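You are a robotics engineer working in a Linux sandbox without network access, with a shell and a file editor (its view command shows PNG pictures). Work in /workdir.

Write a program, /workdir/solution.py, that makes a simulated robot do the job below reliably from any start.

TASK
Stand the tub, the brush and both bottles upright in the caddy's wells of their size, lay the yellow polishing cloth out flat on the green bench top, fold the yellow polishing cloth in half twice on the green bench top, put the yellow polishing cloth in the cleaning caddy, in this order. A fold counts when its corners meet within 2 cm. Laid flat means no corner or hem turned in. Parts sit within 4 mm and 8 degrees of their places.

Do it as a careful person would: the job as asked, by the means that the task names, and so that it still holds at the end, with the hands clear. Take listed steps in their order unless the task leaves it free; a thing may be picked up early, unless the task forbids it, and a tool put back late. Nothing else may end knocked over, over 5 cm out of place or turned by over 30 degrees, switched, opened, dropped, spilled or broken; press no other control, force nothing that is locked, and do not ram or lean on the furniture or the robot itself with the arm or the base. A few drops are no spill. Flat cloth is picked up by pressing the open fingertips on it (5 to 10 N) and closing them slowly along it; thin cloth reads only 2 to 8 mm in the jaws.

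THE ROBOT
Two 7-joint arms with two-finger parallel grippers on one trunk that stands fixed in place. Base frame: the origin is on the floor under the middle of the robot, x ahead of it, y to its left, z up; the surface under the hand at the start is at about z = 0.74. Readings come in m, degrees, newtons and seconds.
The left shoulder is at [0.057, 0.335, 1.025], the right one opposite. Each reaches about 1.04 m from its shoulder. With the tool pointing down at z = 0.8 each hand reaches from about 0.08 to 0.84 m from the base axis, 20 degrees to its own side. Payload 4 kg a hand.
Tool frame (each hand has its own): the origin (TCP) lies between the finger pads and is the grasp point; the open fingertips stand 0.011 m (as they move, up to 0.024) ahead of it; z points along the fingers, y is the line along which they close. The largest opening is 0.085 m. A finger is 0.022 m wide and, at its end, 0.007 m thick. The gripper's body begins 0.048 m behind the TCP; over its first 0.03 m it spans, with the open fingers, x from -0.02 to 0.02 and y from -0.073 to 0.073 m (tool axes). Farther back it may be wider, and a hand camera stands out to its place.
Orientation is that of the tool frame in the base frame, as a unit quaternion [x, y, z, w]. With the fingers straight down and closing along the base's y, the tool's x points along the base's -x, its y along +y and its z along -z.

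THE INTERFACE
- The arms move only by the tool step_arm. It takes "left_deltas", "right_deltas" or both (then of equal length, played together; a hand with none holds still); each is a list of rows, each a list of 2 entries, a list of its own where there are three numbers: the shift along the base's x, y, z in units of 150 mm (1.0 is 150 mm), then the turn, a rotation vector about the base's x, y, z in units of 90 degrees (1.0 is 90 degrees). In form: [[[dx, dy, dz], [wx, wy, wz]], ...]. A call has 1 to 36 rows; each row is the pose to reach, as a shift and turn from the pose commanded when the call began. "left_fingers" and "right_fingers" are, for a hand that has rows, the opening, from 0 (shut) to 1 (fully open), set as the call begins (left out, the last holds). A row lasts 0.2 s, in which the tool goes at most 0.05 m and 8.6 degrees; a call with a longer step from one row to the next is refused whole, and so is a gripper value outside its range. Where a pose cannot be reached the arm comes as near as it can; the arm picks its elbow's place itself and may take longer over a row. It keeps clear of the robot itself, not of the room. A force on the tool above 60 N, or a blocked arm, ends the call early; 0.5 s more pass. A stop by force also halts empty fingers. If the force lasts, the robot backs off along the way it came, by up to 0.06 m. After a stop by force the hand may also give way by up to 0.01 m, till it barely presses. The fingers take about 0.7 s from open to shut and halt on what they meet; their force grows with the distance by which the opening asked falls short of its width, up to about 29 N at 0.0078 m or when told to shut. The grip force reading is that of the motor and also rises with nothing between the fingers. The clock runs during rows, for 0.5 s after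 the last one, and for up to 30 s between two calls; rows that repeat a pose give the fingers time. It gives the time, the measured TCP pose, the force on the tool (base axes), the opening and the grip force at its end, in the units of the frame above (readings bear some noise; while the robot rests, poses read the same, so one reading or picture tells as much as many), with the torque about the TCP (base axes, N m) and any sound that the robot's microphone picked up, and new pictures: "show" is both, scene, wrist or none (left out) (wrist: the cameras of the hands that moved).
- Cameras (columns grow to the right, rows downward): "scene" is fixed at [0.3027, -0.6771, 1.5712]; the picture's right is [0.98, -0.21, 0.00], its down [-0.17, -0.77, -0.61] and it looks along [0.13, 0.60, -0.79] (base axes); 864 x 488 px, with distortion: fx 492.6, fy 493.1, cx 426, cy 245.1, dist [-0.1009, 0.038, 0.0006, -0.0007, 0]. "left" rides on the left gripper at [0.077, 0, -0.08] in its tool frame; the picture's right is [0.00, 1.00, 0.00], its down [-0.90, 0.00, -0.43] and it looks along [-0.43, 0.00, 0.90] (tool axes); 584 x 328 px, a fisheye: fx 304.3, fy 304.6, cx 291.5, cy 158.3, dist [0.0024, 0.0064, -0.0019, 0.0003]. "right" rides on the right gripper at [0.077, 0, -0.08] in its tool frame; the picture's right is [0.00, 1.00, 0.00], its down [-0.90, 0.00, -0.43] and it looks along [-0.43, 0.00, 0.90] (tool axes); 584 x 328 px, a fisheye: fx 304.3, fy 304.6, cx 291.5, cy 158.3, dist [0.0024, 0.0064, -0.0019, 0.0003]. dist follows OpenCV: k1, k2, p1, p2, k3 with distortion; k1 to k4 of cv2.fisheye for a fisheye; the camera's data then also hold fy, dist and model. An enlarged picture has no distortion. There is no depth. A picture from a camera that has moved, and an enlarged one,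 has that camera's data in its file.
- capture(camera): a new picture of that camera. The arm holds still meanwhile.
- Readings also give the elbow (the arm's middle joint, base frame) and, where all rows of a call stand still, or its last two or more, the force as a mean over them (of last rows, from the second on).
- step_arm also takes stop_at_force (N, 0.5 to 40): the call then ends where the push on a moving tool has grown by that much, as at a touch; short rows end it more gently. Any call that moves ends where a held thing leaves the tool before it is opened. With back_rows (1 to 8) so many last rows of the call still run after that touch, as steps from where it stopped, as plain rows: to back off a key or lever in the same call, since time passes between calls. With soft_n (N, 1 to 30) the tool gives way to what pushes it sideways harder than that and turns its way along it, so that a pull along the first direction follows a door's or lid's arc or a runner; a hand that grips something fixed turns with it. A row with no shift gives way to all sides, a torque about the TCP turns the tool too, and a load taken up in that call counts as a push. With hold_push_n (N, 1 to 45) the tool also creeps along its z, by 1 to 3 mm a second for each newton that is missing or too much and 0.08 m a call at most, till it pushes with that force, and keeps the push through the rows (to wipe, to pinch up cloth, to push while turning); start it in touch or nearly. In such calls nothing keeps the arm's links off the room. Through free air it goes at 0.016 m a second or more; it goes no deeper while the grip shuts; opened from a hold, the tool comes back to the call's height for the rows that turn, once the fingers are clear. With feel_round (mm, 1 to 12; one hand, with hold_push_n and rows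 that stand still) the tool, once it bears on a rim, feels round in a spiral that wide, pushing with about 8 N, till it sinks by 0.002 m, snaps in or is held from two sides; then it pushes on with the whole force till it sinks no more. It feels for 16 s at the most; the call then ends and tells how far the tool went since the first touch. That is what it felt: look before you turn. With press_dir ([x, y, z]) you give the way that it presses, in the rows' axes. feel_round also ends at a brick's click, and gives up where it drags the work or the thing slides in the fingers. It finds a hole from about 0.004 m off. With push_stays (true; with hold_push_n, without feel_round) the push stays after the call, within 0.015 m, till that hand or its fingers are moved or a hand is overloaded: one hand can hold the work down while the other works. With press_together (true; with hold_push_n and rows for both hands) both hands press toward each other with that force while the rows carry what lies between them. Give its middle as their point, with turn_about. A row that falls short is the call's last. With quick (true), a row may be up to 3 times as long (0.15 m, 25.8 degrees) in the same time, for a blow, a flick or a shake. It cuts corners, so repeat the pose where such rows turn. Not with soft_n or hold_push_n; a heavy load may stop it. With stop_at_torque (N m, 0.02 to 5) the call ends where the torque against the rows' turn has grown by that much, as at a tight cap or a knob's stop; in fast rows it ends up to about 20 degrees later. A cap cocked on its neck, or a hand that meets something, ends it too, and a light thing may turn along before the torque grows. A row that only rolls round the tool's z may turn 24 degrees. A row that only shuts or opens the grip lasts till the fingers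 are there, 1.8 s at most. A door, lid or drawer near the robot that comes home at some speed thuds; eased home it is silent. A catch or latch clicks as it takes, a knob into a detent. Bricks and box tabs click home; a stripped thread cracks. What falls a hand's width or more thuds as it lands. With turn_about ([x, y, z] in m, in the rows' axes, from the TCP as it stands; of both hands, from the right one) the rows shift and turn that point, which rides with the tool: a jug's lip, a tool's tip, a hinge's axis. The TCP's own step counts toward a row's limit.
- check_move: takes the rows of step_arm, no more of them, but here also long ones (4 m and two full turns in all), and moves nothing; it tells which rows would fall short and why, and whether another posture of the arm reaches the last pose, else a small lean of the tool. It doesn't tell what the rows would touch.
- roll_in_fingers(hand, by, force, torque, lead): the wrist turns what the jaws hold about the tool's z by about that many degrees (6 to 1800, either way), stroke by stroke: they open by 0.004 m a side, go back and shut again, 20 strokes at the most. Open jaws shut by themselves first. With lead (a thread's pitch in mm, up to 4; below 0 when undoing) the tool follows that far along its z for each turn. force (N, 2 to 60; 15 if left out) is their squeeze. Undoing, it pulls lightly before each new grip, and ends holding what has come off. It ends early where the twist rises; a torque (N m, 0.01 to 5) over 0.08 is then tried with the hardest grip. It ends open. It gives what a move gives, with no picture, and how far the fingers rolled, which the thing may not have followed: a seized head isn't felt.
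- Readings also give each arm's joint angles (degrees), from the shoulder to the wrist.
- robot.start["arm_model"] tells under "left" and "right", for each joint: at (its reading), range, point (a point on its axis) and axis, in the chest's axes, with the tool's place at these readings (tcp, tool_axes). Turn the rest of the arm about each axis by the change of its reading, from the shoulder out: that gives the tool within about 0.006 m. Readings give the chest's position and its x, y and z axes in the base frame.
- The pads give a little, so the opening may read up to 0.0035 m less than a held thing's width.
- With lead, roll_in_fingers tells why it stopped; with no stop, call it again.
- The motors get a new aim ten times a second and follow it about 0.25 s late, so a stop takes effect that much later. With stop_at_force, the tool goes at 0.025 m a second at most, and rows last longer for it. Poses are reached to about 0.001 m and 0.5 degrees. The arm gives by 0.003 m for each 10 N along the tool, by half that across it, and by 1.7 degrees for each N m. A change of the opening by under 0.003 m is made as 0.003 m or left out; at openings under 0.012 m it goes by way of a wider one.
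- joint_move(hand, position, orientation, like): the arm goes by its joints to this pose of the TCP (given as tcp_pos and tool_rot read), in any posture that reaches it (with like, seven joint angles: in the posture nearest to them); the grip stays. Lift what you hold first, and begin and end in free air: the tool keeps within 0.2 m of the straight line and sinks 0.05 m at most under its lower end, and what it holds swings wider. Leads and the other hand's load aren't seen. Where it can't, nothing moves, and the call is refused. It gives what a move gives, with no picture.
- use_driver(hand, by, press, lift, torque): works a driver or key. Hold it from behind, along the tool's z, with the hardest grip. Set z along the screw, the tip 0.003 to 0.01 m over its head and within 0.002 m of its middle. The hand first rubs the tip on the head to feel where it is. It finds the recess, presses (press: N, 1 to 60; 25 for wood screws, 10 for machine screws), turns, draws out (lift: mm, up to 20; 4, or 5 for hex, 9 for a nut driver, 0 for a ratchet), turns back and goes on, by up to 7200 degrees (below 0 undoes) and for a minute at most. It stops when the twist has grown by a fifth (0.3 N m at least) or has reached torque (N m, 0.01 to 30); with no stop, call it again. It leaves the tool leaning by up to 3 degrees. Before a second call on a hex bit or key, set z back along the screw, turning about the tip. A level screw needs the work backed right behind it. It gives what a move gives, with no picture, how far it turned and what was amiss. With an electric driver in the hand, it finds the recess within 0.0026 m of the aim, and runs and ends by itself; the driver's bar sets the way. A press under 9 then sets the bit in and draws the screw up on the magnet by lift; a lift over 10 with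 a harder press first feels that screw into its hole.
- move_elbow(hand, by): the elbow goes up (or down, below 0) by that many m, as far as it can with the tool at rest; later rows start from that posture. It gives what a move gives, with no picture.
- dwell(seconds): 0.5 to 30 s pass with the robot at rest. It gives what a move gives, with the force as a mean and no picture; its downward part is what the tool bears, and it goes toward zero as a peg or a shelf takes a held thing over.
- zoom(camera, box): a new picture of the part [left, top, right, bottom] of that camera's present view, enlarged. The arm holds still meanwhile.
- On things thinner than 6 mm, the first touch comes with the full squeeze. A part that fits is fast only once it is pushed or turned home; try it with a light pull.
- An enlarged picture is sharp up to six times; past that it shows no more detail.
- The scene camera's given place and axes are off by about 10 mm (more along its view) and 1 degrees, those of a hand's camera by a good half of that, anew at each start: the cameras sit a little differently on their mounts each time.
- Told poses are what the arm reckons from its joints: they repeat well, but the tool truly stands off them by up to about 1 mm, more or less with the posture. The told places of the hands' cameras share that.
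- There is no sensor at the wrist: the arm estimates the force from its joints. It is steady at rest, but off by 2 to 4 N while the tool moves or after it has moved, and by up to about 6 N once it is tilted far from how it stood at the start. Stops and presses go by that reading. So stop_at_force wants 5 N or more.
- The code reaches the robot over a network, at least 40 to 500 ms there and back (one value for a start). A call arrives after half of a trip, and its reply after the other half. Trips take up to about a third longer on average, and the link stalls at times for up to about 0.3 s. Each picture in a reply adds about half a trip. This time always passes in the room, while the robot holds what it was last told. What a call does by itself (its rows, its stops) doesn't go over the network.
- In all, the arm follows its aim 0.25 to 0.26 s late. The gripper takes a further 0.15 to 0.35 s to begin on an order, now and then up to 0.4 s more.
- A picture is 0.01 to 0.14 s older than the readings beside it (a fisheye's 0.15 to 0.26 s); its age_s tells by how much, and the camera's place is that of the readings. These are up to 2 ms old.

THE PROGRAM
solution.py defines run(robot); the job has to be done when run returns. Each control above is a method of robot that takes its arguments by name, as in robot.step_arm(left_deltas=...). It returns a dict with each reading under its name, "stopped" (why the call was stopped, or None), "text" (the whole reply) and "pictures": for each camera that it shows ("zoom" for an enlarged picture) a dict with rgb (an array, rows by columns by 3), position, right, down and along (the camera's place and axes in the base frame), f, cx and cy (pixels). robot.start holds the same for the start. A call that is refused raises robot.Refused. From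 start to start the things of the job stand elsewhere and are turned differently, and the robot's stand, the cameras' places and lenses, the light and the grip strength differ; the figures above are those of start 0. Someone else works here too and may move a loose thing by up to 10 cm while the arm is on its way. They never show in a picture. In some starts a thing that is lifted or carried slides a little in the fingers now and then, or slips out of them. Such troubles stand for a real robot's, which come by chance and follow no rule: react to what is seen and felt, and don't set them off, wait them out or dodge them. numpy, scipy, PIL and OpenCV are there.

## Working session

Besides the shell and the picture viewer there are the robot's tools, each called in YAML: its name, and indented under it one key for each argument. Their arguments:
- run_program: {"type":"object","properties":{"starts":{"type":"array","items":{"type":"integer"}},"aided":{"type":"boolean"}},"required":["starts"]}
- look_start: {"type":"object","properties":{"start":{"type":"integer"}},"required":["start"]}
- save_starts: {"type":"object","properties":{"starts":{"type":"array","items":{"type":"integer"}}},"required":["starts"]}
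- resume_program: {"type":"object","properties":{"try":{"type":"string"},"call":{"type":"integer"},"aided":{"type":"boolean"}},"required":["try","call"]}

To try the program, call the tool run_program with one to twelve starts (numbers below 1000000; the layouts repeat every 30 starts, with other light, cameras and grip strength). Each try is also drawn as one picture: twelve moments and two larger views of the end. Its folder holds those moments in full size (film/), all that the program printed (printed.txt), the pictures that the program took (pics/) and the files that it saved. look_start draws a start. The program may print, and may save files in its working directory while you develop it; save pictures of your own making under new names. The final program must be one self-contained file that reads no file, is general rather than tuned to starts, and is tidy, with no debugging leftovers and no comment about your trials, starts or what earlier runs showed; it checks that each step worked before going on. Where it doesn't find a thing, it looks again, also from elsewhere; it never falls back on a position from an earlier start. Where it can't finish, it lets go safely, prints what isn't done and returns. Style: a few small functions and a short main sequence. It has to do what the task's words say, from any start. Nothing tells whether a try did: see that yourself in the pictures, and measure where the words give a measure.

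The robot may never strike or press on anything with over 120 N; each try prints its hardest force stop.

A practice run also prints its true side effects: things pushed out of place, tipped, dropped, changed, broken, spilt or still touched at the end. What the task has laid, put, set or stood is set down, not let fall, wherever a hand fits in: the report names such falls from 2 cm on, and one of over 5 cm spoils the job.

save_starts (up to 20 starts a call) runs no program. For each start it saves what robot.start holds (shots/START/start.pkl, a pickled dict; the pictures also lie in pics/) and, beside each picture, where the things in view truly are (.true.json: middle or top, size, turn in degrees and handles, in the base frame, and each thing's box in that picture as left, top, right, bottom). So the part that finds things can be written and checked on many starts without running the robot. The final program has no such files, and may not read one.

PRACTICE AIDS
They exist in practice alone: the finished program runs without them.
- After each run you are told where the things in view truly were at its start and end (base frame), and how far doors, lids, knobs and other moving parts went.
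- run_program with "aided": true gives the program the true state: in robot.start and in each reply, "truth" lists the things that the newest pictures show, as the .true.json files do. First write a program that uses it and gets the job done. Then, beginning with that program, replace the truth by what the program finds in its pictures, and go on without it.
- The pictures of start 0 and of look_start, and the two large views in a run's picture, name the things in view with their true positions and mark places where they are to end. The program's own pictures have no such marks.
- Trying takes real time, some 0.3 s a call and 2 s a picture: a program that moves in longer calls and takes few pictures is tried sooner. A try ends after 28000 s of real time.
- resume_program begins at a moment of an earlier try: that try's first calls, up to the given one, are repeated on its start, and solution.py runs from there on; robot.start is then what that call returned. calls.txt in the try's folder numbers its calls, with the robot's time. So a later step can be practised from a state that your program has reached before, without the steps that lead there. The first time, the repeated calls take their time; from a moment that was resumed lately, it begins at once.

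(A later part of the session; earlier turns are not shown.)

```bash
cd /workdir; cat src/e_outline.py src/f_cloth.py src/z_main.py
```

```text
# ---------------------------------------------------------------- the cloth's outline

class Corner(NamedTuple):
    place: np.ndarray
    inward: np.ndarray          # along the bisector
    flaw: float                 # by how much the outline there differs from a neat corner
    index: int                  # in the outline


class Quad(NamedTuple):
    corners: np.ndarray         # anticlockwise
    flaws: np.ndarray           # the outline's largest departure from it, round each corner

    @property
    def sides(self):
        return norm(self.corners - np.roll(self.corners, 1, axis=0))

    def facing(self, degrees):
        """The corners, beginning with the two of the side that faces that way."""
        first = np.argmax((self.corners + np.roll(self.corners, -1, axis=0)) @ unit(degrees))
        return np.roll(self.corners, -first, axis=0)


def cloth_mask(picture, scale=1):
    rgb = cv2.resize(picture.rgb, None, fx=scale, fy=scale, interpolation=cv2.INTER_CUBIC)
    yellow = np.uint8(rgb[..., 2] + 8 < 0.54 * (rgb[..., 1] + 8))
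    sheen = cv2.dilate(yellow, np.ones((4 * scale + 1,) * 2)) & (rgb[..., 0] > 1.15 * rgb[..., 1])
    return largest_blob(yellow | sheen)


def trace_cloth(picture, z):
    """The cloth's outline, anticlockwise in steps of 1 mm, and whether all of it is in view; or None."""
    mask = np.uint8(cloth_mask(picture, 3))
    if mask.sum() < 9000:
        return None
    pixels = (cv2.findContours(mask, cv2.RETR_EXTERNAL, cv2.CHAIN_APPROX_NONE)[0][0][:, 0] - 1) / 3
    open_view = cv2.erode(picture.clear, np.ones((5, 5)), borderValue=0)
    points = gaussian_filter1d(picture.on_level(pixels, z), 2, axis=0, mode="wrap")
    length = np.cumsum(norm(points - np.roll(points, 1, axis=0)))
    outline = np.transpose([np.interp(np.arange(0, length[-1], 0.001), length, p, period=length[-1]) for p in points.T])
    return outline, open_view[tuple(np.int32(pixels).T[::-1])].min() > 0


def find_corners(outline, leg=20):
    """Places where two straight edges of the outline meet at about a right angle, the neatest first."""
    steps = np.arange(-leg, leg + 1)
    pieces = (outline @ [1, 1j])[(np.arange(len(outline))[:, None] + steps) % len(outline)]
    fits = []
    for angle in (80, 90, 100, 110):
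        model = 0.001 * np.abs(steps) * np.exp(-0.5j * np.radians(angle) * np.sign(steps))
        turn = np.exp(1j * np.angle(pieces @ np.conj(model - model.mean())))
        tip = pieces.mean(axis=1) - turn * model.mean()
        flaw = np.abs(pieces - tip[:, None] - turn[:, None] * model).max(axis=1) + 2e-5 * abs(angle - 90)
        fits.append([flaw, tip.real, tip.imag, turn.real, turn.imag])
    fits = np.array(fits)
    fits = fits[fits[:, 0].argmin(axis=0), :, np.arange(len(outline))]
    best = np.nonzero(fits[:, 0] == minimum_filter1d(fits[:, 0], 2 * leg, mode="wrap"))[0]
    return [Corner(fits[k, 1:3], fits[k, 3:], fits[k, 0], k) for k in best[np.argsort(fits[best, 0])] if fits[k, 0] < 0.008]


def fit_quad(outline):
    """The four straight sides that fit the outline best."""
    box = cv2.boxPoints(cv2.minAreaRect(np.float32(outline * 1000))) / 1000
    ends = np.sort([np.argmin(norm(outline - corner)) for corner in box])
    normals, offsets = [], []
    for first, count in zip(ends, np.diff(ends, append=ends[0] + len(outline))):
        side = np.roll(outline, -first, axis=0)[count // 8:max(count * 7 // 8, 2)]
        normals.append(np.linalg.svd(side - side.mean(axis=0), full_matrices=False)[2][1])
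        offsets.append(normals[-1] @ side.mean(axis=0))
    corners = np.array([np.linalg.lstsq([normals[k - 1], normals[k]], [offsets[k - 1], offsets[k]], rcond=None)[0] for k in range(4)])
    astray = np.abs(outline @ np.transpose(normals) - offsets).min(axis=1)
    distances = norm(outline[:, None] - corners)
    flaws = [astray[distances.argmin(axis=1) == k].max(initial=distances[:, k].min()) for k in range(4)]
    return Quad(corners, np.array(flaws))


# ---------------------------------------------------------------- handling cloth

def free_spot(picture, near):
    """Middle of the free stretch of bench, right of the caddy, that the cloth is worked on."""
    points = grid(np.array([0.5, -0.1]), 0.6, 0.005)
    other = picture.clear * (1 - picture.mask("bench")) * (1 - cv2.dilate(np.uint8(cloth_mask(picture)), np.ones((13, 13))))
    other = cv2.morphologyEx(picture.sample(np.float32(other), points, BENCH), cv2.MORPH_OPEN, np.ones((3, 3)))
    free = (cv2.dilate(other, np.ones((81, 83))) < 0.5) & (points[..., 0] > 0.488) & (points[..., 1] < -0.06)
    return points[peak(points @ [-3, 1] - 9 * ~free)] if free.any() else near


def survey(rig, closest, z):
    """With the hands clear, the outline of the whole cloth from right above it. Also finds the free spot anew."""
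    around, distance = rig.spot, 0.58
    rig.rise()
    for look in range(4):
        hand = HANDS[int(around[1] < 0.05)]
        rig.park(OTHER[hand])
        rig.swing(hand, viewpoint(hand, around, distance))
        outline, whole = search(rig, hand, around, lambda picture: trace_cloth(picture, z), "cloth", distance)
        if look == 0:
            rig.spot = free_spot(rig.picture, rig.spot)
        centre = (outline.min(axis=0) + outline.max(axis=0)) / 2
        if whole and norm(centre - around) < 0.08 and distance <= closest:
            break
        around, distance = centre, closest if whole else 0.6
        closest = max(closest, distance) if look else closest
    return outline


def pinch(rig, grips, gap, push, thickness=0.0045, hold=0.0):
    """Press the open fingertips on the cloth, shut them along it and lift the pleats a little."""
    open_rise = 0.013 * (gap / OPEN) ** 2.6
    down = {hand: q + (thickness - open_rise + 0.011 * abs(np.sin(np.radians(q[4])))) * UP for hand, q in grips.items()}
    rig.move({hand: [q + 0.16 * UP, q + 0.02 * UP, q] for hand, q in down.items()}, gap=gap, step=0.045)
    if any(norm(rig.pose[hand][:2] - q[:2]) > 0.006 for hand, q in down.items()):
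        raise Trouble("a hand did not reach the cloth")
    rig.shift(grips, hold_push_n=push, press_dir=[0, 0, -1], wait=3 + int(thickness / 0.01) * 3)
    rig.shift(grips, hold_push_n=push, press_dir=[0, 0, -1], gap=hold)
    rig.shift(grips, [0, 0, 0.012], gap=None if hold else 0)
    print("RESULT   pinched", [rig.gap(hand) for hand in grips])  # DEV
    if min(rig.gap(hand) for hand in grips) < 0.0012:
        raise Trouble("a pinch took no cloth")


def grip(hand, xy, heading, period=None):
    """A pose on the bench with both fingertips level; with a period, at the equivalent heading that is easiest."""
    return reachable(hand, pose(xy, BENCH, nearest(heading, easy_heading(hand, xy), period) if period else heading), True)


def middle(rig):
    return (rig.pose["left"][:2] + rig.pose["right"][:2]) / 2


def carry(rig, way, line=None, slack=0.002, pitch=0, **options):
    """Take the point between the hands through (x, y, z, lean along x, lean along y).

    On the way to the second point the hands wheel round it, till the left lies toward the azimuth `line`.
    """
    arm = rig.pose["left"][:2] - middle(rig)
    turn = 0 if line is None else nearest(line - azimuth(arm), 0, 360)
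    way = [np.r_[point, np.zeros(5 - len(point)), turn * (k > 0)] for k, point in enumerate(way)]
    way[1:2] = np.linspace(way[0], way[1], int(abs(turn) // 12) + 2)[1:]
    rig.move({hand: [leaned(pose(p[:2] + side * (norm(arm) - slack / 2) * unit(azimuth(arm) + p[5]), p[2],
                                 rig.pose[hand][3] + p[5], -side * pitch), p[3:5]) for p in way]
              for hand, side in zip(HANDS, (1, -1))}, **options)


def drag(rig, end, toward, hang, travel, leans, height, **options):
    """Lay hanging cloth down by drawing it over the surface, while the fingers trail by the first and last lean."""
    profile = ((0, hang + 0.05), (0, hang + 0.012), (0.3, hang - 0.012), (0.5, 0.8 * hang),
               (0.8, hang / 4 + height / 2), (0.94, height + 0.008), (1, height))
    carry(rig, [(*(end - toward * travel * (1 - part)), BENCH + z, *(-toward * np.interp(part, [0.3, 0.9], leans)))
                for part, z in profile], slack=0, **options)


def slide(rig, by, z):
    """Move both hands, as upright as they can be, to this height and along the bench."""
    rig.move({hand: reachable(hand, pose(rig.pose[hand][:2] + by, z, rig.pose[hand][3]), True) for hand in HANDS}, step=0.01)


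def trail(rig, hand):
    """Let the cloth hang from this hand alone, and lay it lengthwise across the free spot."""
    rig.shift([OTHER[hand]], gap=0.04)
    rig.park(OTHER[hand])
    start, end = rig.spot - [0.18, 0], rig.spot + [0.17, 0]
    heading = nearest(90, easy_heading(hand, end))
    rig.move({hand: [pose(rig.pose[hand][:2], 1.1, rig.pose[hand][3]), pose(start, 1.25, heading),
                     pose(start, 1.19, heading), pose(end, BENCH + 0.02, heading)]})
    rig.shift([hand], gap=0.04)


def let_go(rig):
    """After a mishap, lay down any cloth that is still held, and open the hands."""
    for hand in HANDS[::-1]:
        if 0.0005 < rig.gap(hand) < 0.015 and rig.pose[hand][2] > BENCH + 0.045:
            with suppress(Trouble):
                trail(rig, hand)
    rig.shift(HANDS, gap=0.04)


# ---------------------------------------------------------------- spreading

def hand_points(q):
    return tcp(q) + rotation(q).apply([(0, 0.055, -0.07), (0, 0, -0.07), (0, -0.055, -0.07), (0.077, 0, -0.09)])


def feasible(rig, grips):
    """Whether the arms reach these grips, with the hands clear of each other and of the caddy."""
    points = [hand_points(q) for q in grips.values()]
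    return (all(norm(a[:, None] - b).min() > 0.058 for a, b in combinations(points, 2))
            and np.vstack(points)[:, 1].max() < rig.spot[1] + 0.2
            and all(abs(q[4]) < 35 and abs(q[3] - easy_heading(hand, q[:2])) < 155 and in_reach(hand, q) for hand, q in grips.items()))


def corner_grips(hand, corner, toward):
    """Pinches whose pleats run along an edge of the corner, and their costs; best is the edge that points that way."""
    for k, side in enumerate(np.array([45, -45]) * np.sign(across(corner.inward) @ toward)):
        hem, edge = azimuth(corner.inward) + side, azimuth(corner.inward) - side
        for flip in (0, 180):
            q = grip(hand, corner.place + 0.009 * unit(hem) + 0.013 * unit(edge), hem + flip + 180 * (hand == "right"), 360)
            yield 4e-4 * k + 1e-6 * flip + 5e-5 * abs(q[4]), q


def corner_pairs(outline):
    """Ways to lift the cloth by two corners: their cost, the grips and, if they end one hem, the way into the cloth."""
    mostly_open = cv2.contourArea(np.float32(outline)) > 0.55 * SIDE ** 2
    for pair in combinations(find_corners(outline), 2):
        a, b = sorted(pair, key=lambda corner: -corner.place @ unit(65))
        along, length = direction(a.place - b.place), norm(a.place - b.place)
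        cost = a.flaw + b.flaw + 0.002 * (along[1] < 0.4) + 0.01 * (length > SIDE + 0.015)
        path = abs(nearest(a.index - b.index, 0, len(outline))) * 0.001
        if mostly_open and SIDE - 0.04 < length < path < min(1.08 * length, SIDE + 0.02):
            inward = across(along) * np.sign(across(along) @ (a.inward + b.inward))
            yield cost - 0.004 + 0.2 * max(SIDE - 0.012 - length, 0), {
                "left": grip("left", a.place - 0.014 * along + 0.013 * inward, azimuth(along) - 180, 360),
                "right": grip("right", b.place + 0.014 * along + 0.013 * inward, azimuth(along), 360)}, inward
            continue
        for (left_cost, left), (right_cost, right) in product(corner_grips("left", a, -along), corner_grips("right", b, along)):
            yield cost + left_cost + right_cost, {"left": left, "right": right}, None


def stretch(rig):
    """Draw the hands apart till the cloth is taut, and bring them side by side. Returns by how much the span is short."""
    arm = rig.pose["left"][:2] - middle(rig)
    spare = np.r_[direction(arm) * max(0.4 * SIDE - norm(arm), 0), 0, 0, 0, 0]
    rig.move({"left": rig.pose["left"] + spare, "right": rig.pose["right"] - spare}, step=0.005, stop_at_force=6)
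    half = norm(rig.pose["left"][:2] - middle(rig)) - 0.004
    print("RESULT   span %.3f" % (2 * half), [rig.gap(hand) for hand in HANDS])  # DEV
    if half < 0.1 or arm[1] < 0.4 * norm(arm):
        carry(rig, [(*middle(rig), 1.1), (*rig.spot, 1.1)], 90)
    else:
        rig.move({hand: pose(rig.spot + [0, side * half], 1.1, nearest(90, rig.pose[hand][3] + 90 - azimuth(arm)))
                  for hand, side in zip(HANDS, (1, -1))})
    return SIDE - 0.03 - 2 * half


def lay_out(rig, centre, way, hang):
    """Lay the hanging cloth down round a place, drawing it away from the robot (way 1) or toward it (-1)."""
    toward = np.array([way, 0])
    end = centre + toward * (SIDE / 2 - 0.012)
    drag(rig, end, toward, hang, abs(end[0] - np.clip(end[0] - 0.4 * way, 0.22, 0.74)), (30 * (way < 0), 0), 0.022)
    slide(rig, -0.004 * toward, BENCH + 0.0055)
    rig.shift(HANDS, gap=0.04)
    slide(rig, 0.045 * toward, BENCH + 0.0055)


def fetch(rig, outline):
    """Take the cloth with one hand, well clear of the caddy's items, and trail it across the free spot."""
    locate_caddy(rig)
    inside = outline + 0.02 * (outline.mean(axis=0) - outline) / norm(outline.mean(axis=0) - outline)[:, None]
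    room = np.min([norm(inside - rig.caddy.well(item)) for item in ITEMS], axis=0)
    xy = inside[np.argmax(np.minimum(room, 0.12) - 0.1 * norm(inside - rig.spot) + 0.01 * np.random.rand(len(inside)))]
    hand = HANDS[int(xy[1] < 0)]
    rig.park(OTHER[hand])
    pinch(rig, {hand: grip(hand, xy, rig.caddy.turn + 90, 180)}, 0.04, 7, RIM - BENCH + 0.006)
    trail(rig, hand)


def spread(rig, outline):
    """Lift the cloth by the best two corners and lay it out again."""
    rig.spreads += 1
    options = [option for option in corner_pairs(outline) if feasible(rig, option[1])]
    if not options:
        return fetch(rig, outline)
    _, grips, inward = min(options, key=lambda option: option[0] + 0.0005 * max(rig.spreads - 2, 0) * np.random.rand())
    print("RESULT   grips", rig.spot, np.round(grips["left"], 3).tolist(), np.round(grips["right"], 3).tolist(), inward)  # DEV
    pinch(rig, grips, 0.04, 7)
    carry(rig, [(*middle(rig), 0.9), (*rig.spot, 1.1)], None if inward is None else 90)
    if inward is None:
        lay_out(rig, rig.spot - [0, min(stretch(rig) / 2, 0.045)], 1, 0.25)
    else:
        lay_out(rig, rig.spot, -np.sign(inward[0]), 0.28)


def smooth(rig, outline):
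    """Stroke each corner outward with shut fingers, while the other hand holds the cloth down."""
    corners = fit_quad(outline).facing(90)
    for ends in (corners[::2], corners[1::2]):
        def at(hand, inside, z):
            tip, opposite = ends if hand == "left" else ends[::-1]
            q = grip(hand, tip + inside * direction(opposite - tip), azimuth(opposite - tip) + 90, 180)
            return q + (z + 0.011 * abs(np.sin(np.radians(q[4])))) * UP

        rig.move({hand: [at(hand, 0.06, 0.17), at(hand, 0.06, 0.02)] for hand in HANDS}, gap=0)
        rig.move({"left": [at("left", 0.06, 0.0035), at("left", 0.008, 0.0035), at("left", 0.008, 0.0015), at("left", 0.008, 0.0015)],
                  "right": [at("right", 0.06, 0.0015), at("right", 0.06, 0.0015), at("right", 0.06, 0.0035), at("right", 0, 0.0035)]}, step=0.008)
        rig.rise(z=BENCH + 0.17)


# ---------------------------------------------------------------- folding and stowing

FIRST_SPINE, SECOND_SPINE = 70, 135     # the ways that the folds come to face


def drape(rig, end, facing, hang, travel, leans, height):
    """Lift the pinched line till the halves hang together, lay them down with the fold facing that way, and let go."""
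    toward, top = unit(facing), BENCH + hang + 0.05
    line = nearest(facing + 90, 90)
    carry(rig, [(*middle(rig), top), (*(end - toward * travel), top, *(-toward * leans[0]))], line, step=0.025)
    print("RESULT   hanging", [rig.gap(hand) for hand in HANDS]); rig.look("right")  # DEV
    drag(rig, end, toward, hang, travel, leans, height, step=0.02)
    rig.shift(HANDS, gap=0.025)
    rig.move({hand: np.r_[q[:3] - rotation(q).apply([0, 0, 0.07]), q[3:]] for hand, q in rig.pose.items()}, step=0.02)


def fold_once(rig, outline):
    left, right = fit_quad(outline).facing(90).reshape(2, 2, 2).mean(axis=1)
    along = direction(right - left)
    pinch(rig, {"left": grip("left", left + 0.0155 * along, azimuth(along)),
                "right": grip("right", right - 0.0155 * along, azimuth(along))}, 0.04, 7)
    drape(rig, rig.spot + [0.015, 0.095], FIRST_SPINE, 0.14, 0.26, (20, 0), 0.014)


def fold_again(rig, outline):
    spine, hems = fit_quad(outline).facing(FIRST_SPINE).reshape(2, 2, 2)
    along = across(direction(spine[0] - spine[1]))
    left = spine.mean(axis=0)
    right = left - along * (along @ (left - hems.mean(axis=0)))
    pinch(rig, {"left": grip("left", left - 0.0175 * along, azimuth(along)),
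                "right": grip("right", right + 0.0165 * along, azimuth(along) - 180)}, 0.08, 8, 0.005)
    drape(rig, rig.spot, SECOND_SPINE, 0.12, 0.21, (40, 45), 0.02)


def stow(rig, outline):
    """Take the folded cloth along its last fold and lay it in the caddy's compartment."""
    locate_caddy(rig)
    right, left = fit_quad(outline).facing(SECOND_SPINE)[1::-1]
    along = direction(left - right)
    inward = -0.035 * across(along)
    pinch(rig, {"left": grip("left", left - 0.0195 * along + inward, azimuth(along)),
                "right": grip("right", right + 0.0195 * along + inward, azimuth(along) - 180)}, OPEN, 10, 0.009)
    toward = -unit(rig.caddy.turn)
    end = rig.caddy.place(-0.02, 0.042)
    carry(rig, [(*middle(rig), 0.97), (*(end - 0.145 * toward), 0.97, *(-30 * toward))], rig.caddy.turn + 90, step=0.03)
    print("RESULT   hanging", [rig.gap(hand) for hand in HANDS]); rig.look("right")  # DEV
    drag(rig, end, toward, 0.088, 0.145, (30, 0), 0.014, pitch=8, step=0.015)
    rig.shift(HANDS, gap=0.03, wait=2)
    rig.shift(HANDS, [*(0.05 * toward), -0.003], step=0.01)


# ---------------------------------------------------------------- the cloth from heap to caddy

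def lies_as(outline, short, long, flaw):
    """Whether the outline is a neat rectangle of that size: layers that do not meet make it larger or ragged."""
    quad = fit_quad(outline)
    return np.abs(np.sort(quad.sides) - [short, short, long, long] - 0.002).max() < 0.012 and quad.flaws.max() < flaw


def in_compartment(rig, outline):
    locate_caddy(rig)
    local = (outline - rig.caddy.place(0, 0.034)) @ np.transpose([unit(rig.caddy.turn), unit(rig.caddy.turn + 90)])
    print("RESULT   in caddy", np.int32(local.min(axis=0) * 1000), np.int32(local.max(axis=0) * 1000))  # DEV
    return np.abs(local).max() < 0.115


def stow_cloth(rig):
    """Look at the cloth after each step; go on if the step worked, and else go back as far as need be."""
    steps = [(spread, None), (smooth, (SIDE, SIDE, 0.026)), (fold_once, (SIDE, SIDE, 0.009)),
             (fold_again, (SIDE / 2, SIDE, 0.01)), (stow, (SIDE / 2, SIDE / 2, 0.01))]
    last, repeats = 0, 0
    for _ in range(40):
        outline = survey(rig, 0.58 if last < 3 else 0.36, BENCH + (0.003, 0.003, 0.003, 0.006, 0.01)[last])
        quad = fit_quad(outline); print("RESULT after", steps[last][0].__name__, rig.robot.n, np.int32(quad.sides * 1000), np.int32(quad.flaws * 1000), rig.robot.cloth())  # DEV
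        if last == 4 and lies_as(outline, SIDE / 2, SIDE / 2, 0.014) and in_compartment(rig, outline):
            return
        stage = max(k for k, (_, shape) in enumerate(steps[:last + 2])
                    if not shape or lies_as(outline, *shape) and (k != last or repeats < 1))
        last, repeats = stage, (repeats + 1) * (stage == last)
        try:
            steps[stage][0](rig, outline)
        except Trouble as trouble:
            print("Trying again:", trouble)
            let_go(rig)
    raise Trouble("the cloth's steps kept failing")


# ---------------------------------------------------------------- the job

def run(robot):
    rig = Rig(robot)
    to_do = ["standing the items in their wells", "laying out, folding and stowing the cloth"]
    try:
        for hand in HANDS:
            rig.park(hand)
        for hand in HANDS[::-1]:
            calibrate(rig, hand)
        stow_items(rig)
        to_do.pop(0)
        stow_cloth(rig)
        print("The items stand in their wells and the folded cloth lies in the caddy.")
    except (Trouble, robot.Refused) as trouble:
        print(f"Not done: {'; '.join(to_do)} ({trouble}).")
    with suppress(Trouble, robot.Refused):
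        let_go(rig)
        rig.rise()
```

```bash
cd /workdir; cat src/d_items.py; cat dev/known.py | cut -c1-250 | tail -40; cat dev/build.sh; cat dev/t_fl.py; cat dev/phs.py
```

```text
# ---------------------------------------------------------------- the caddy and its items

GRASP_Z = RIM + 0.007           # fingertips just over the caddy's top when the item is seated
HOVER = 0.115                   # lift that clears the tallest item


def search(rig, hand, around, find, what, distance=0.52, pitch=17.5, gap=OPEN):
    """What `find` makes of the first picture in which it finds anything, trying several viewpoints."""
    rig.park(OTHER[hand])
    for shift, heading in (((0, 0), 0), ((0.1, 0), 0), ((0, -0.1), -60), ((0, 0.1), 60), ((-0.08, 0), 0), ((0.15, 0), -90)):
        found = find(rig.look(hand, viewpoint(hand, np.add(around, shift), distance, heading, pitch), gap=gap, wait=3))
        if found is not None:
            return found
    raise Trouble(f"the {what} was not found")


def locate_caddy(rig):
    rig.caddy = search(rig, "left", rig.caddy.centre, lambda picture: find_caddy(picture, rig.caddy.turn), "caddy", gap=None)


def calibrate(rig, hand):
    """Find the hand camera's true place on its mount by seeing the empty wells from all sides."""
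    for _ in range(3):
        rig.caddy = search(rig, hand, rig.caddy.centre if rig.caddy else (0.5, 0.13), find_empty_caddy, "caddy")
        sightings = []
        for distance, heading, pitch in ((0.45, 0, 17.5), (0.26, 90, 0), (0.3, 0, 17.5), (0.26, -90, 0)):
            picture = rig.look(hand, viewpoint(hand, rig.caddy.place(0, -0.11), distance, heading, pitch))
            found = {item: find_well(picture, item.radius + PLAY, rig.caddy.well(item), 0.02) for item in ITEMS}
            sightings += [(picture.raw, item, picture.pixel(np.r_[xy, RIM])) for item, (xy, score) in found.items() if score > 0.75]
        mount, misfit = fit_mount(sightings) if len(sightings) >= 14 else (None, np.inf)
        print("RESULT mount", hand, len(sightings), mount is not None and mount * [1000, 1000, 1000, 57.3, 57.3, 57.3], misfit)  # DEV
        if misfit < 1.5:
            rig.mount[hand] = mount
            return
    raise Trouble(f"the {hand} camera could not be calibrated")


def locate_item(rig, item, heading):
    """The exact place where the item stands, from two pictures of it."""
    near = search(rig, "left", rig.caddy.centre - [0.16, 0], lambda picture: spot_item(picture, item), item.name, 0.42, -8)
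    pictures, planes = [], []
    for side in (-heading, heading):
        pictures.append(rig.look("left", reachable("left", pose(near + 0.045 * unit(side), GRASP_Z + HOVER, side), True)))
        near = spot_item(pictures[-1], item)
        if near is None:
            raise Trouble(f"the {item.name} was no longer there")
        normal = across(direction(near - pictures[-1].position[:2]))
        planes.append((normal, normal @ near))
    near = np.linalg.solve(*zip(*planes))
    for _ in range(2):
        near = np.linalg.solve(*zip(*(sight_item(picture, item, near) for picture in pictures)))
    print("RESULT", item.name, near, "overlap", np.array([overlap(picture, item, np.r_[near, FLOOR]) for picture in pictures]))  # DEV
    if min(overlap(picture, item, np.r_[near, FLOOR]) for picture in pictures) < 0.3:
        raise Trouble(f"the {item.name} was not seen standing")
    return near


def holds(rig, item):
    return abs(rig.gap("left") - 2 * item.radius) < 0.005


def grasp_item(rig, item, q):
    """Take the item that stands at that pose and lift it. Returns its foot's place relative to the fingertips."""
    rig.move({"left": [q + HOVER * UP, q + 0.07 * UP]}, gap=2 * item.radius + 0.016)
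    if rig.move({"left": q}, step=0.015, stop_at_force=12):
        raise Trouble(f"the way down to the {item.name} was blocked")
    rig.move({"left": q})
    rig.shift(["left"], gap=2 * item.radius - 0.008)
    if not holds(rig, item):
        raise Trouble(f"the {item.name} was missed")
    held = rig.pose["left"].copy()
    rig.shift(["left"], [0, 0, HOVER], step=0.025)
    return np.r_[np.dot(q[:2] - held[:2], unit(held[3])) * unit(held[3]), FLOOR - held[2]]


def sight_well(rig, item, foot):
    """Hover with the item by its well. Returns the pose that seats it, allowing for a slide in the fingers."""
    q = rig.pose["left"].copy()
    for _ in range(3):
        q[:2] = rig.caddy.well(item) - foot[:2] - 0.015 * unit(q[3])
        picture = rig.look("left", q, step=0.03)
        well, score = find_well(picture, item.radius + PLAY, rig.caddy.well(item), 0.018)
        slide = measure_slide(picture, item, rig.pose["left"][:3] + foot)
        print("RESULT   well", well - rig.caddy.well(item), score, "slide", slide)  # DEV
        if score > 0.8:
            return np.r_[well - foot[:2], FLOOR - foot[2] + slide, q[3:]]
        locate_caddy(rig)
    raise Trouble(f"the well for the {item.name} was not found")


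def release_item(rig, item):
    rig.shift(["left"], gap=2 * item.radius + 0.012, wait=1)
    rig.rise(["left"], GRASP_Z + HOVER)


def insert_item(rig, item, foot):
    """Lower the held item into its well, and let go once it is down on the well's floor."""
    for attempt in range(3):
        seated = sight_well(rig, item, foot)
        rig.move({"left": [seated + 0.09 * UP, seated + 0.04 * UP]}, step=0.025)
        rig.move({"left": seated - 0.008 * UP}, step=0.005, stop_at_force=6)
        if attempt and rig.pose["left"][2] > seated[2] + 0.013:
            rig.shift(["left"], hold_push_n=10, feel_round=4, wait=2)
            rig.move({"left": np.r_[rig.pose["left"][:2], seated[2] - 0.008, seated[3:]]}, step=0.004, stop_at_force=8)
        print("RESULT   seated", (rig.pose["left"] - seated)[:3] * 1000, rig.gap("left"))  # DEV
        if rig.pose["left"][2] < seated[2] + 0.013:
            return release_item(rig, item)
        rig.rise(["left"], seated[2] + HOVER)
    raise Trouble(f"the {item.name} did not go into its well")


def stow_item(rig, item, heading):
    """Move the item to its well; where that fails, stand it back where it was."""
    q = reachable("left", pose(locate_item(rig, item, heading), GRASP_Z, heading), True)
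    try:
        insert_item(rig, item, grasp_item(rig, item, q))
    except Trouble:
        if holds(rig, item):
            rig.rise(["left"])
            rig.move({"left": [pose(q[:2], 0.93, *q[3:]), q + 0.06 * UP]})
            rig.move({"left": q - 0.012 * UP}, step=0.005, stop_at_force=6)
        release_item(rig, item)
        raise


def stow_items(rig):
    """Stow the items, with the jaws aslant to their row, until all are seen to stand in their wells."""
    missing = ITEMS
    for heading in (-45, -45, 45, -45):
        for item in missing:
            try:
                stow_item(rig, item, heading)
            except Trouble as trouble:
                print("Trying again:", trouble)
        locate_caddy(rig)
        picture = rig.look("left", viewpoint("left", rig.caddy.place(0, -0.11), 0.34, 90, -15), gap=OPEN)
        missing = [item for item in ITEMS if not stands_in_well(picture, item, rig.caddy)]
        if not missing:
            return
    raise Trouble("not in its well: " + ", ".join(item.name for item in missing))


STARTS = {(0.4885, 0.2384): 25, (0.5086, 0.308): 1, (0.4749, 0.2645): 2, (0.5408, 0.3935): 3, (0.5095, 0.188): 4, (0.4678, 0.2766): 5, (0.5045, 0.3726): 6, (0.4728, 0.4057): 7, (0.4598, 0.2894): 8, (0.4597, 0.2902): 9, (0.4221, 0.4834): 10, (0.435, 0
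def which(robot): return min(STARTS.items(), key=lambda kv: np.linalg.norm(np.subtract(kv[0], robot.start['left_tcp_pos'][:2])))[1]

MOUNTS = {(3, 'left'): [-0.00132, -0.00166, 0.00594, -0.01065, -0.00013, 0.00286], (3, 'right'): [0.00117, 0.00304, -0.00934, -0.01012, -0.00581, -0.00426], (5, 'left'): [0.0001, 0.00043, -0.00813, -0.00673, 0.00466, -0.00225], (5, 'right'): [9e-05, 
MOUNTS.update({(1, 'left'): [0.00187, 0.00278, 0.00356, -0.00836, 0.00725, 0.00245], (1, 'right'): [0.00045, 0.00143, -0.0032, -0.00066, -0.0019, -0.00341], (10, 'left'): [0.00112, 0.00051, 0.00998, -0.00426, -0.00593, -0.00778], (10, 'right'): [-0.0
def quick_start(robot):
    rig = Rig(robot); st = which(robot)
    for hand in HANDS: rig.mount[hand] = np.array(MOUNTS.get((st, hand), np.zeros(6))); rig.swing(hand, PARK[hand])
    c = [t for t in robot.start['truth'] if t['name'] == 'cleaning caddy' and 'centre' in t]
    rig.caddy = Caddy(np.array(c[0]['centre'][:2]) if c else np.array([.5, .15]), 0.)
    return rig, st
def corners_now(rig): return np.array([t for t in rig.robot.truth if 'own_corners' in t][0]['own_corners'])
#!/bin/bash
# build.sh [main file] : debug build ; build.sh final
cd /workdir
if [ "$1" = final ]; then cat src/[a-z]_*.py | grep -v '# *DEV$' > solution.py; else cat src/[a-z]_*.py $1 dev/dbg.py > solution.py; fi
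python3 -m py_compile solution.py
import re,glob,sys,numpy as np
for d in sorted(glob.glob(f'/workdir/runs/{sys.argv[1]}_start*'),key=lambda d:int(d.split('start')[1])):
    T=open(d+'/log.txt').read(); var=re.findall(r'RESULT variant (.*)',T); print('==',d.split('start')[1],var, [l[:90] for l in T.split('\n') if l.startswith('Trying') or 'Trouble' in l[:12] or 'Error' in l])
    a=None
    for m in re.finditer(r'PHASE (\w+) (\w+) (\d+) (\[\[.*?\]\]) (\[.*?\]) (\[.*?\]) (.*)',T):
        C=np.array(eval(m[4])); H=np.array(eval(m[7])); g=np.array(eval(m[5]))*1000; f=eval(m[6])
        if m[1]!='f2': continue
        if m[2]=='before':
            a=(C[0]+C[3]-C[1]-C[2]); a[2]=0; a/=np.linalg.norm(a); v=np.array([-a[1],a[0],0]); o=(C[0]+C[3])/2
            ax=re.findall(r'RESULT   axis (\[.*?\])',T)
            if ax and eval(ax[0])[0]<0: a=-a; o=(C[1]+C[2])/2
        if len(sys.argv)>2 and not re.search(sys.argv[2],m[2]): continue
        if m[2] in('thang',): a,v,o=np.array([0,0,-1.]),(H[0]-H[1])/np.linalg.norm(H[0]-H[1]),H.mean(0)
        if m[2]=='tlaid': v=(H[0]-H[1]); v[2]=0; v/=np.linalg.norm(v); a=np.array([v[1],-v[0],0]); o=H.mean(0)
        D=C[[0,3,2,1]]-o; mx=1000*max(np.linalg.norm(p-q) for p in C for q in C)
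        print('  ',m[2].ljust(7),'a',np.int32(np.round(1000*D@a)),'v',np.int32(np.round(1000*D@v)),'z',np.int32(np.round(1000*(C[[0,3,2,1],2]-.74))),'max %d'%mx,*([f'hand {1000*(H.mean(0)-o)@a:.0f} g{g[0]:.1f}/{f[0]:.0f} {g[1]:.1f}/{f[1]:.0f}'] if m[2] in('pinched','back','tpinched','thang') else []))
# phs.py run starts phases  -> sheet of right-camera crops
import sys,re,glob,pickle,cv2,numpy as np
run,sts,phs=sys.argv[1],sys.argv[2].split(','),sys.argv[3].split(','); box=eval(sys.argv[4]) if len(sys.argv)>4 else (150,60,440,328); W=int(sys.argv[5]) if len(sys.argv)>5 else 400; cols=int(sys.argv[6]) if len(sys.argv)>6 else 4; ims=[]
for s in sts:
    T=open(f'/workdir/runs/{run}_start{s}/log.txt').read()
    for ph in phs:
        m=re.search(rf'PHASE \w+ {ph} (\d+)',T); im=np.zeros((328,584,3),np.uint8)
        if m: im=pickle.load(open(glob.glob(f'/workdir/runs/{run}_start{s}/{int(m[1]):03d}_*.pkl')[0],'rb'))['pic']['rgb'][:,:,::-1]
        im=im[box[1]:box[3],box[0]:box[2]]; im=cv2.resize(im,(W,W*im.shape[0]//im.shape[1]),interpolation=cv2.INTER_CUBIC); im=np.uint8(255*(im/255)**.7)
        cv2.putText(im,f'{s} {ph}',(4,14),0,.5,(0,0,255),1); ims.append(im)
while len(ims)%cols: ims.append(ims[0]*0)
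cv2.imwrite('/workdir/pics/v.png',np.vstack([np.hstack(ims[i:i+cols]) for i in range(0,len(ims),cols)]))
```

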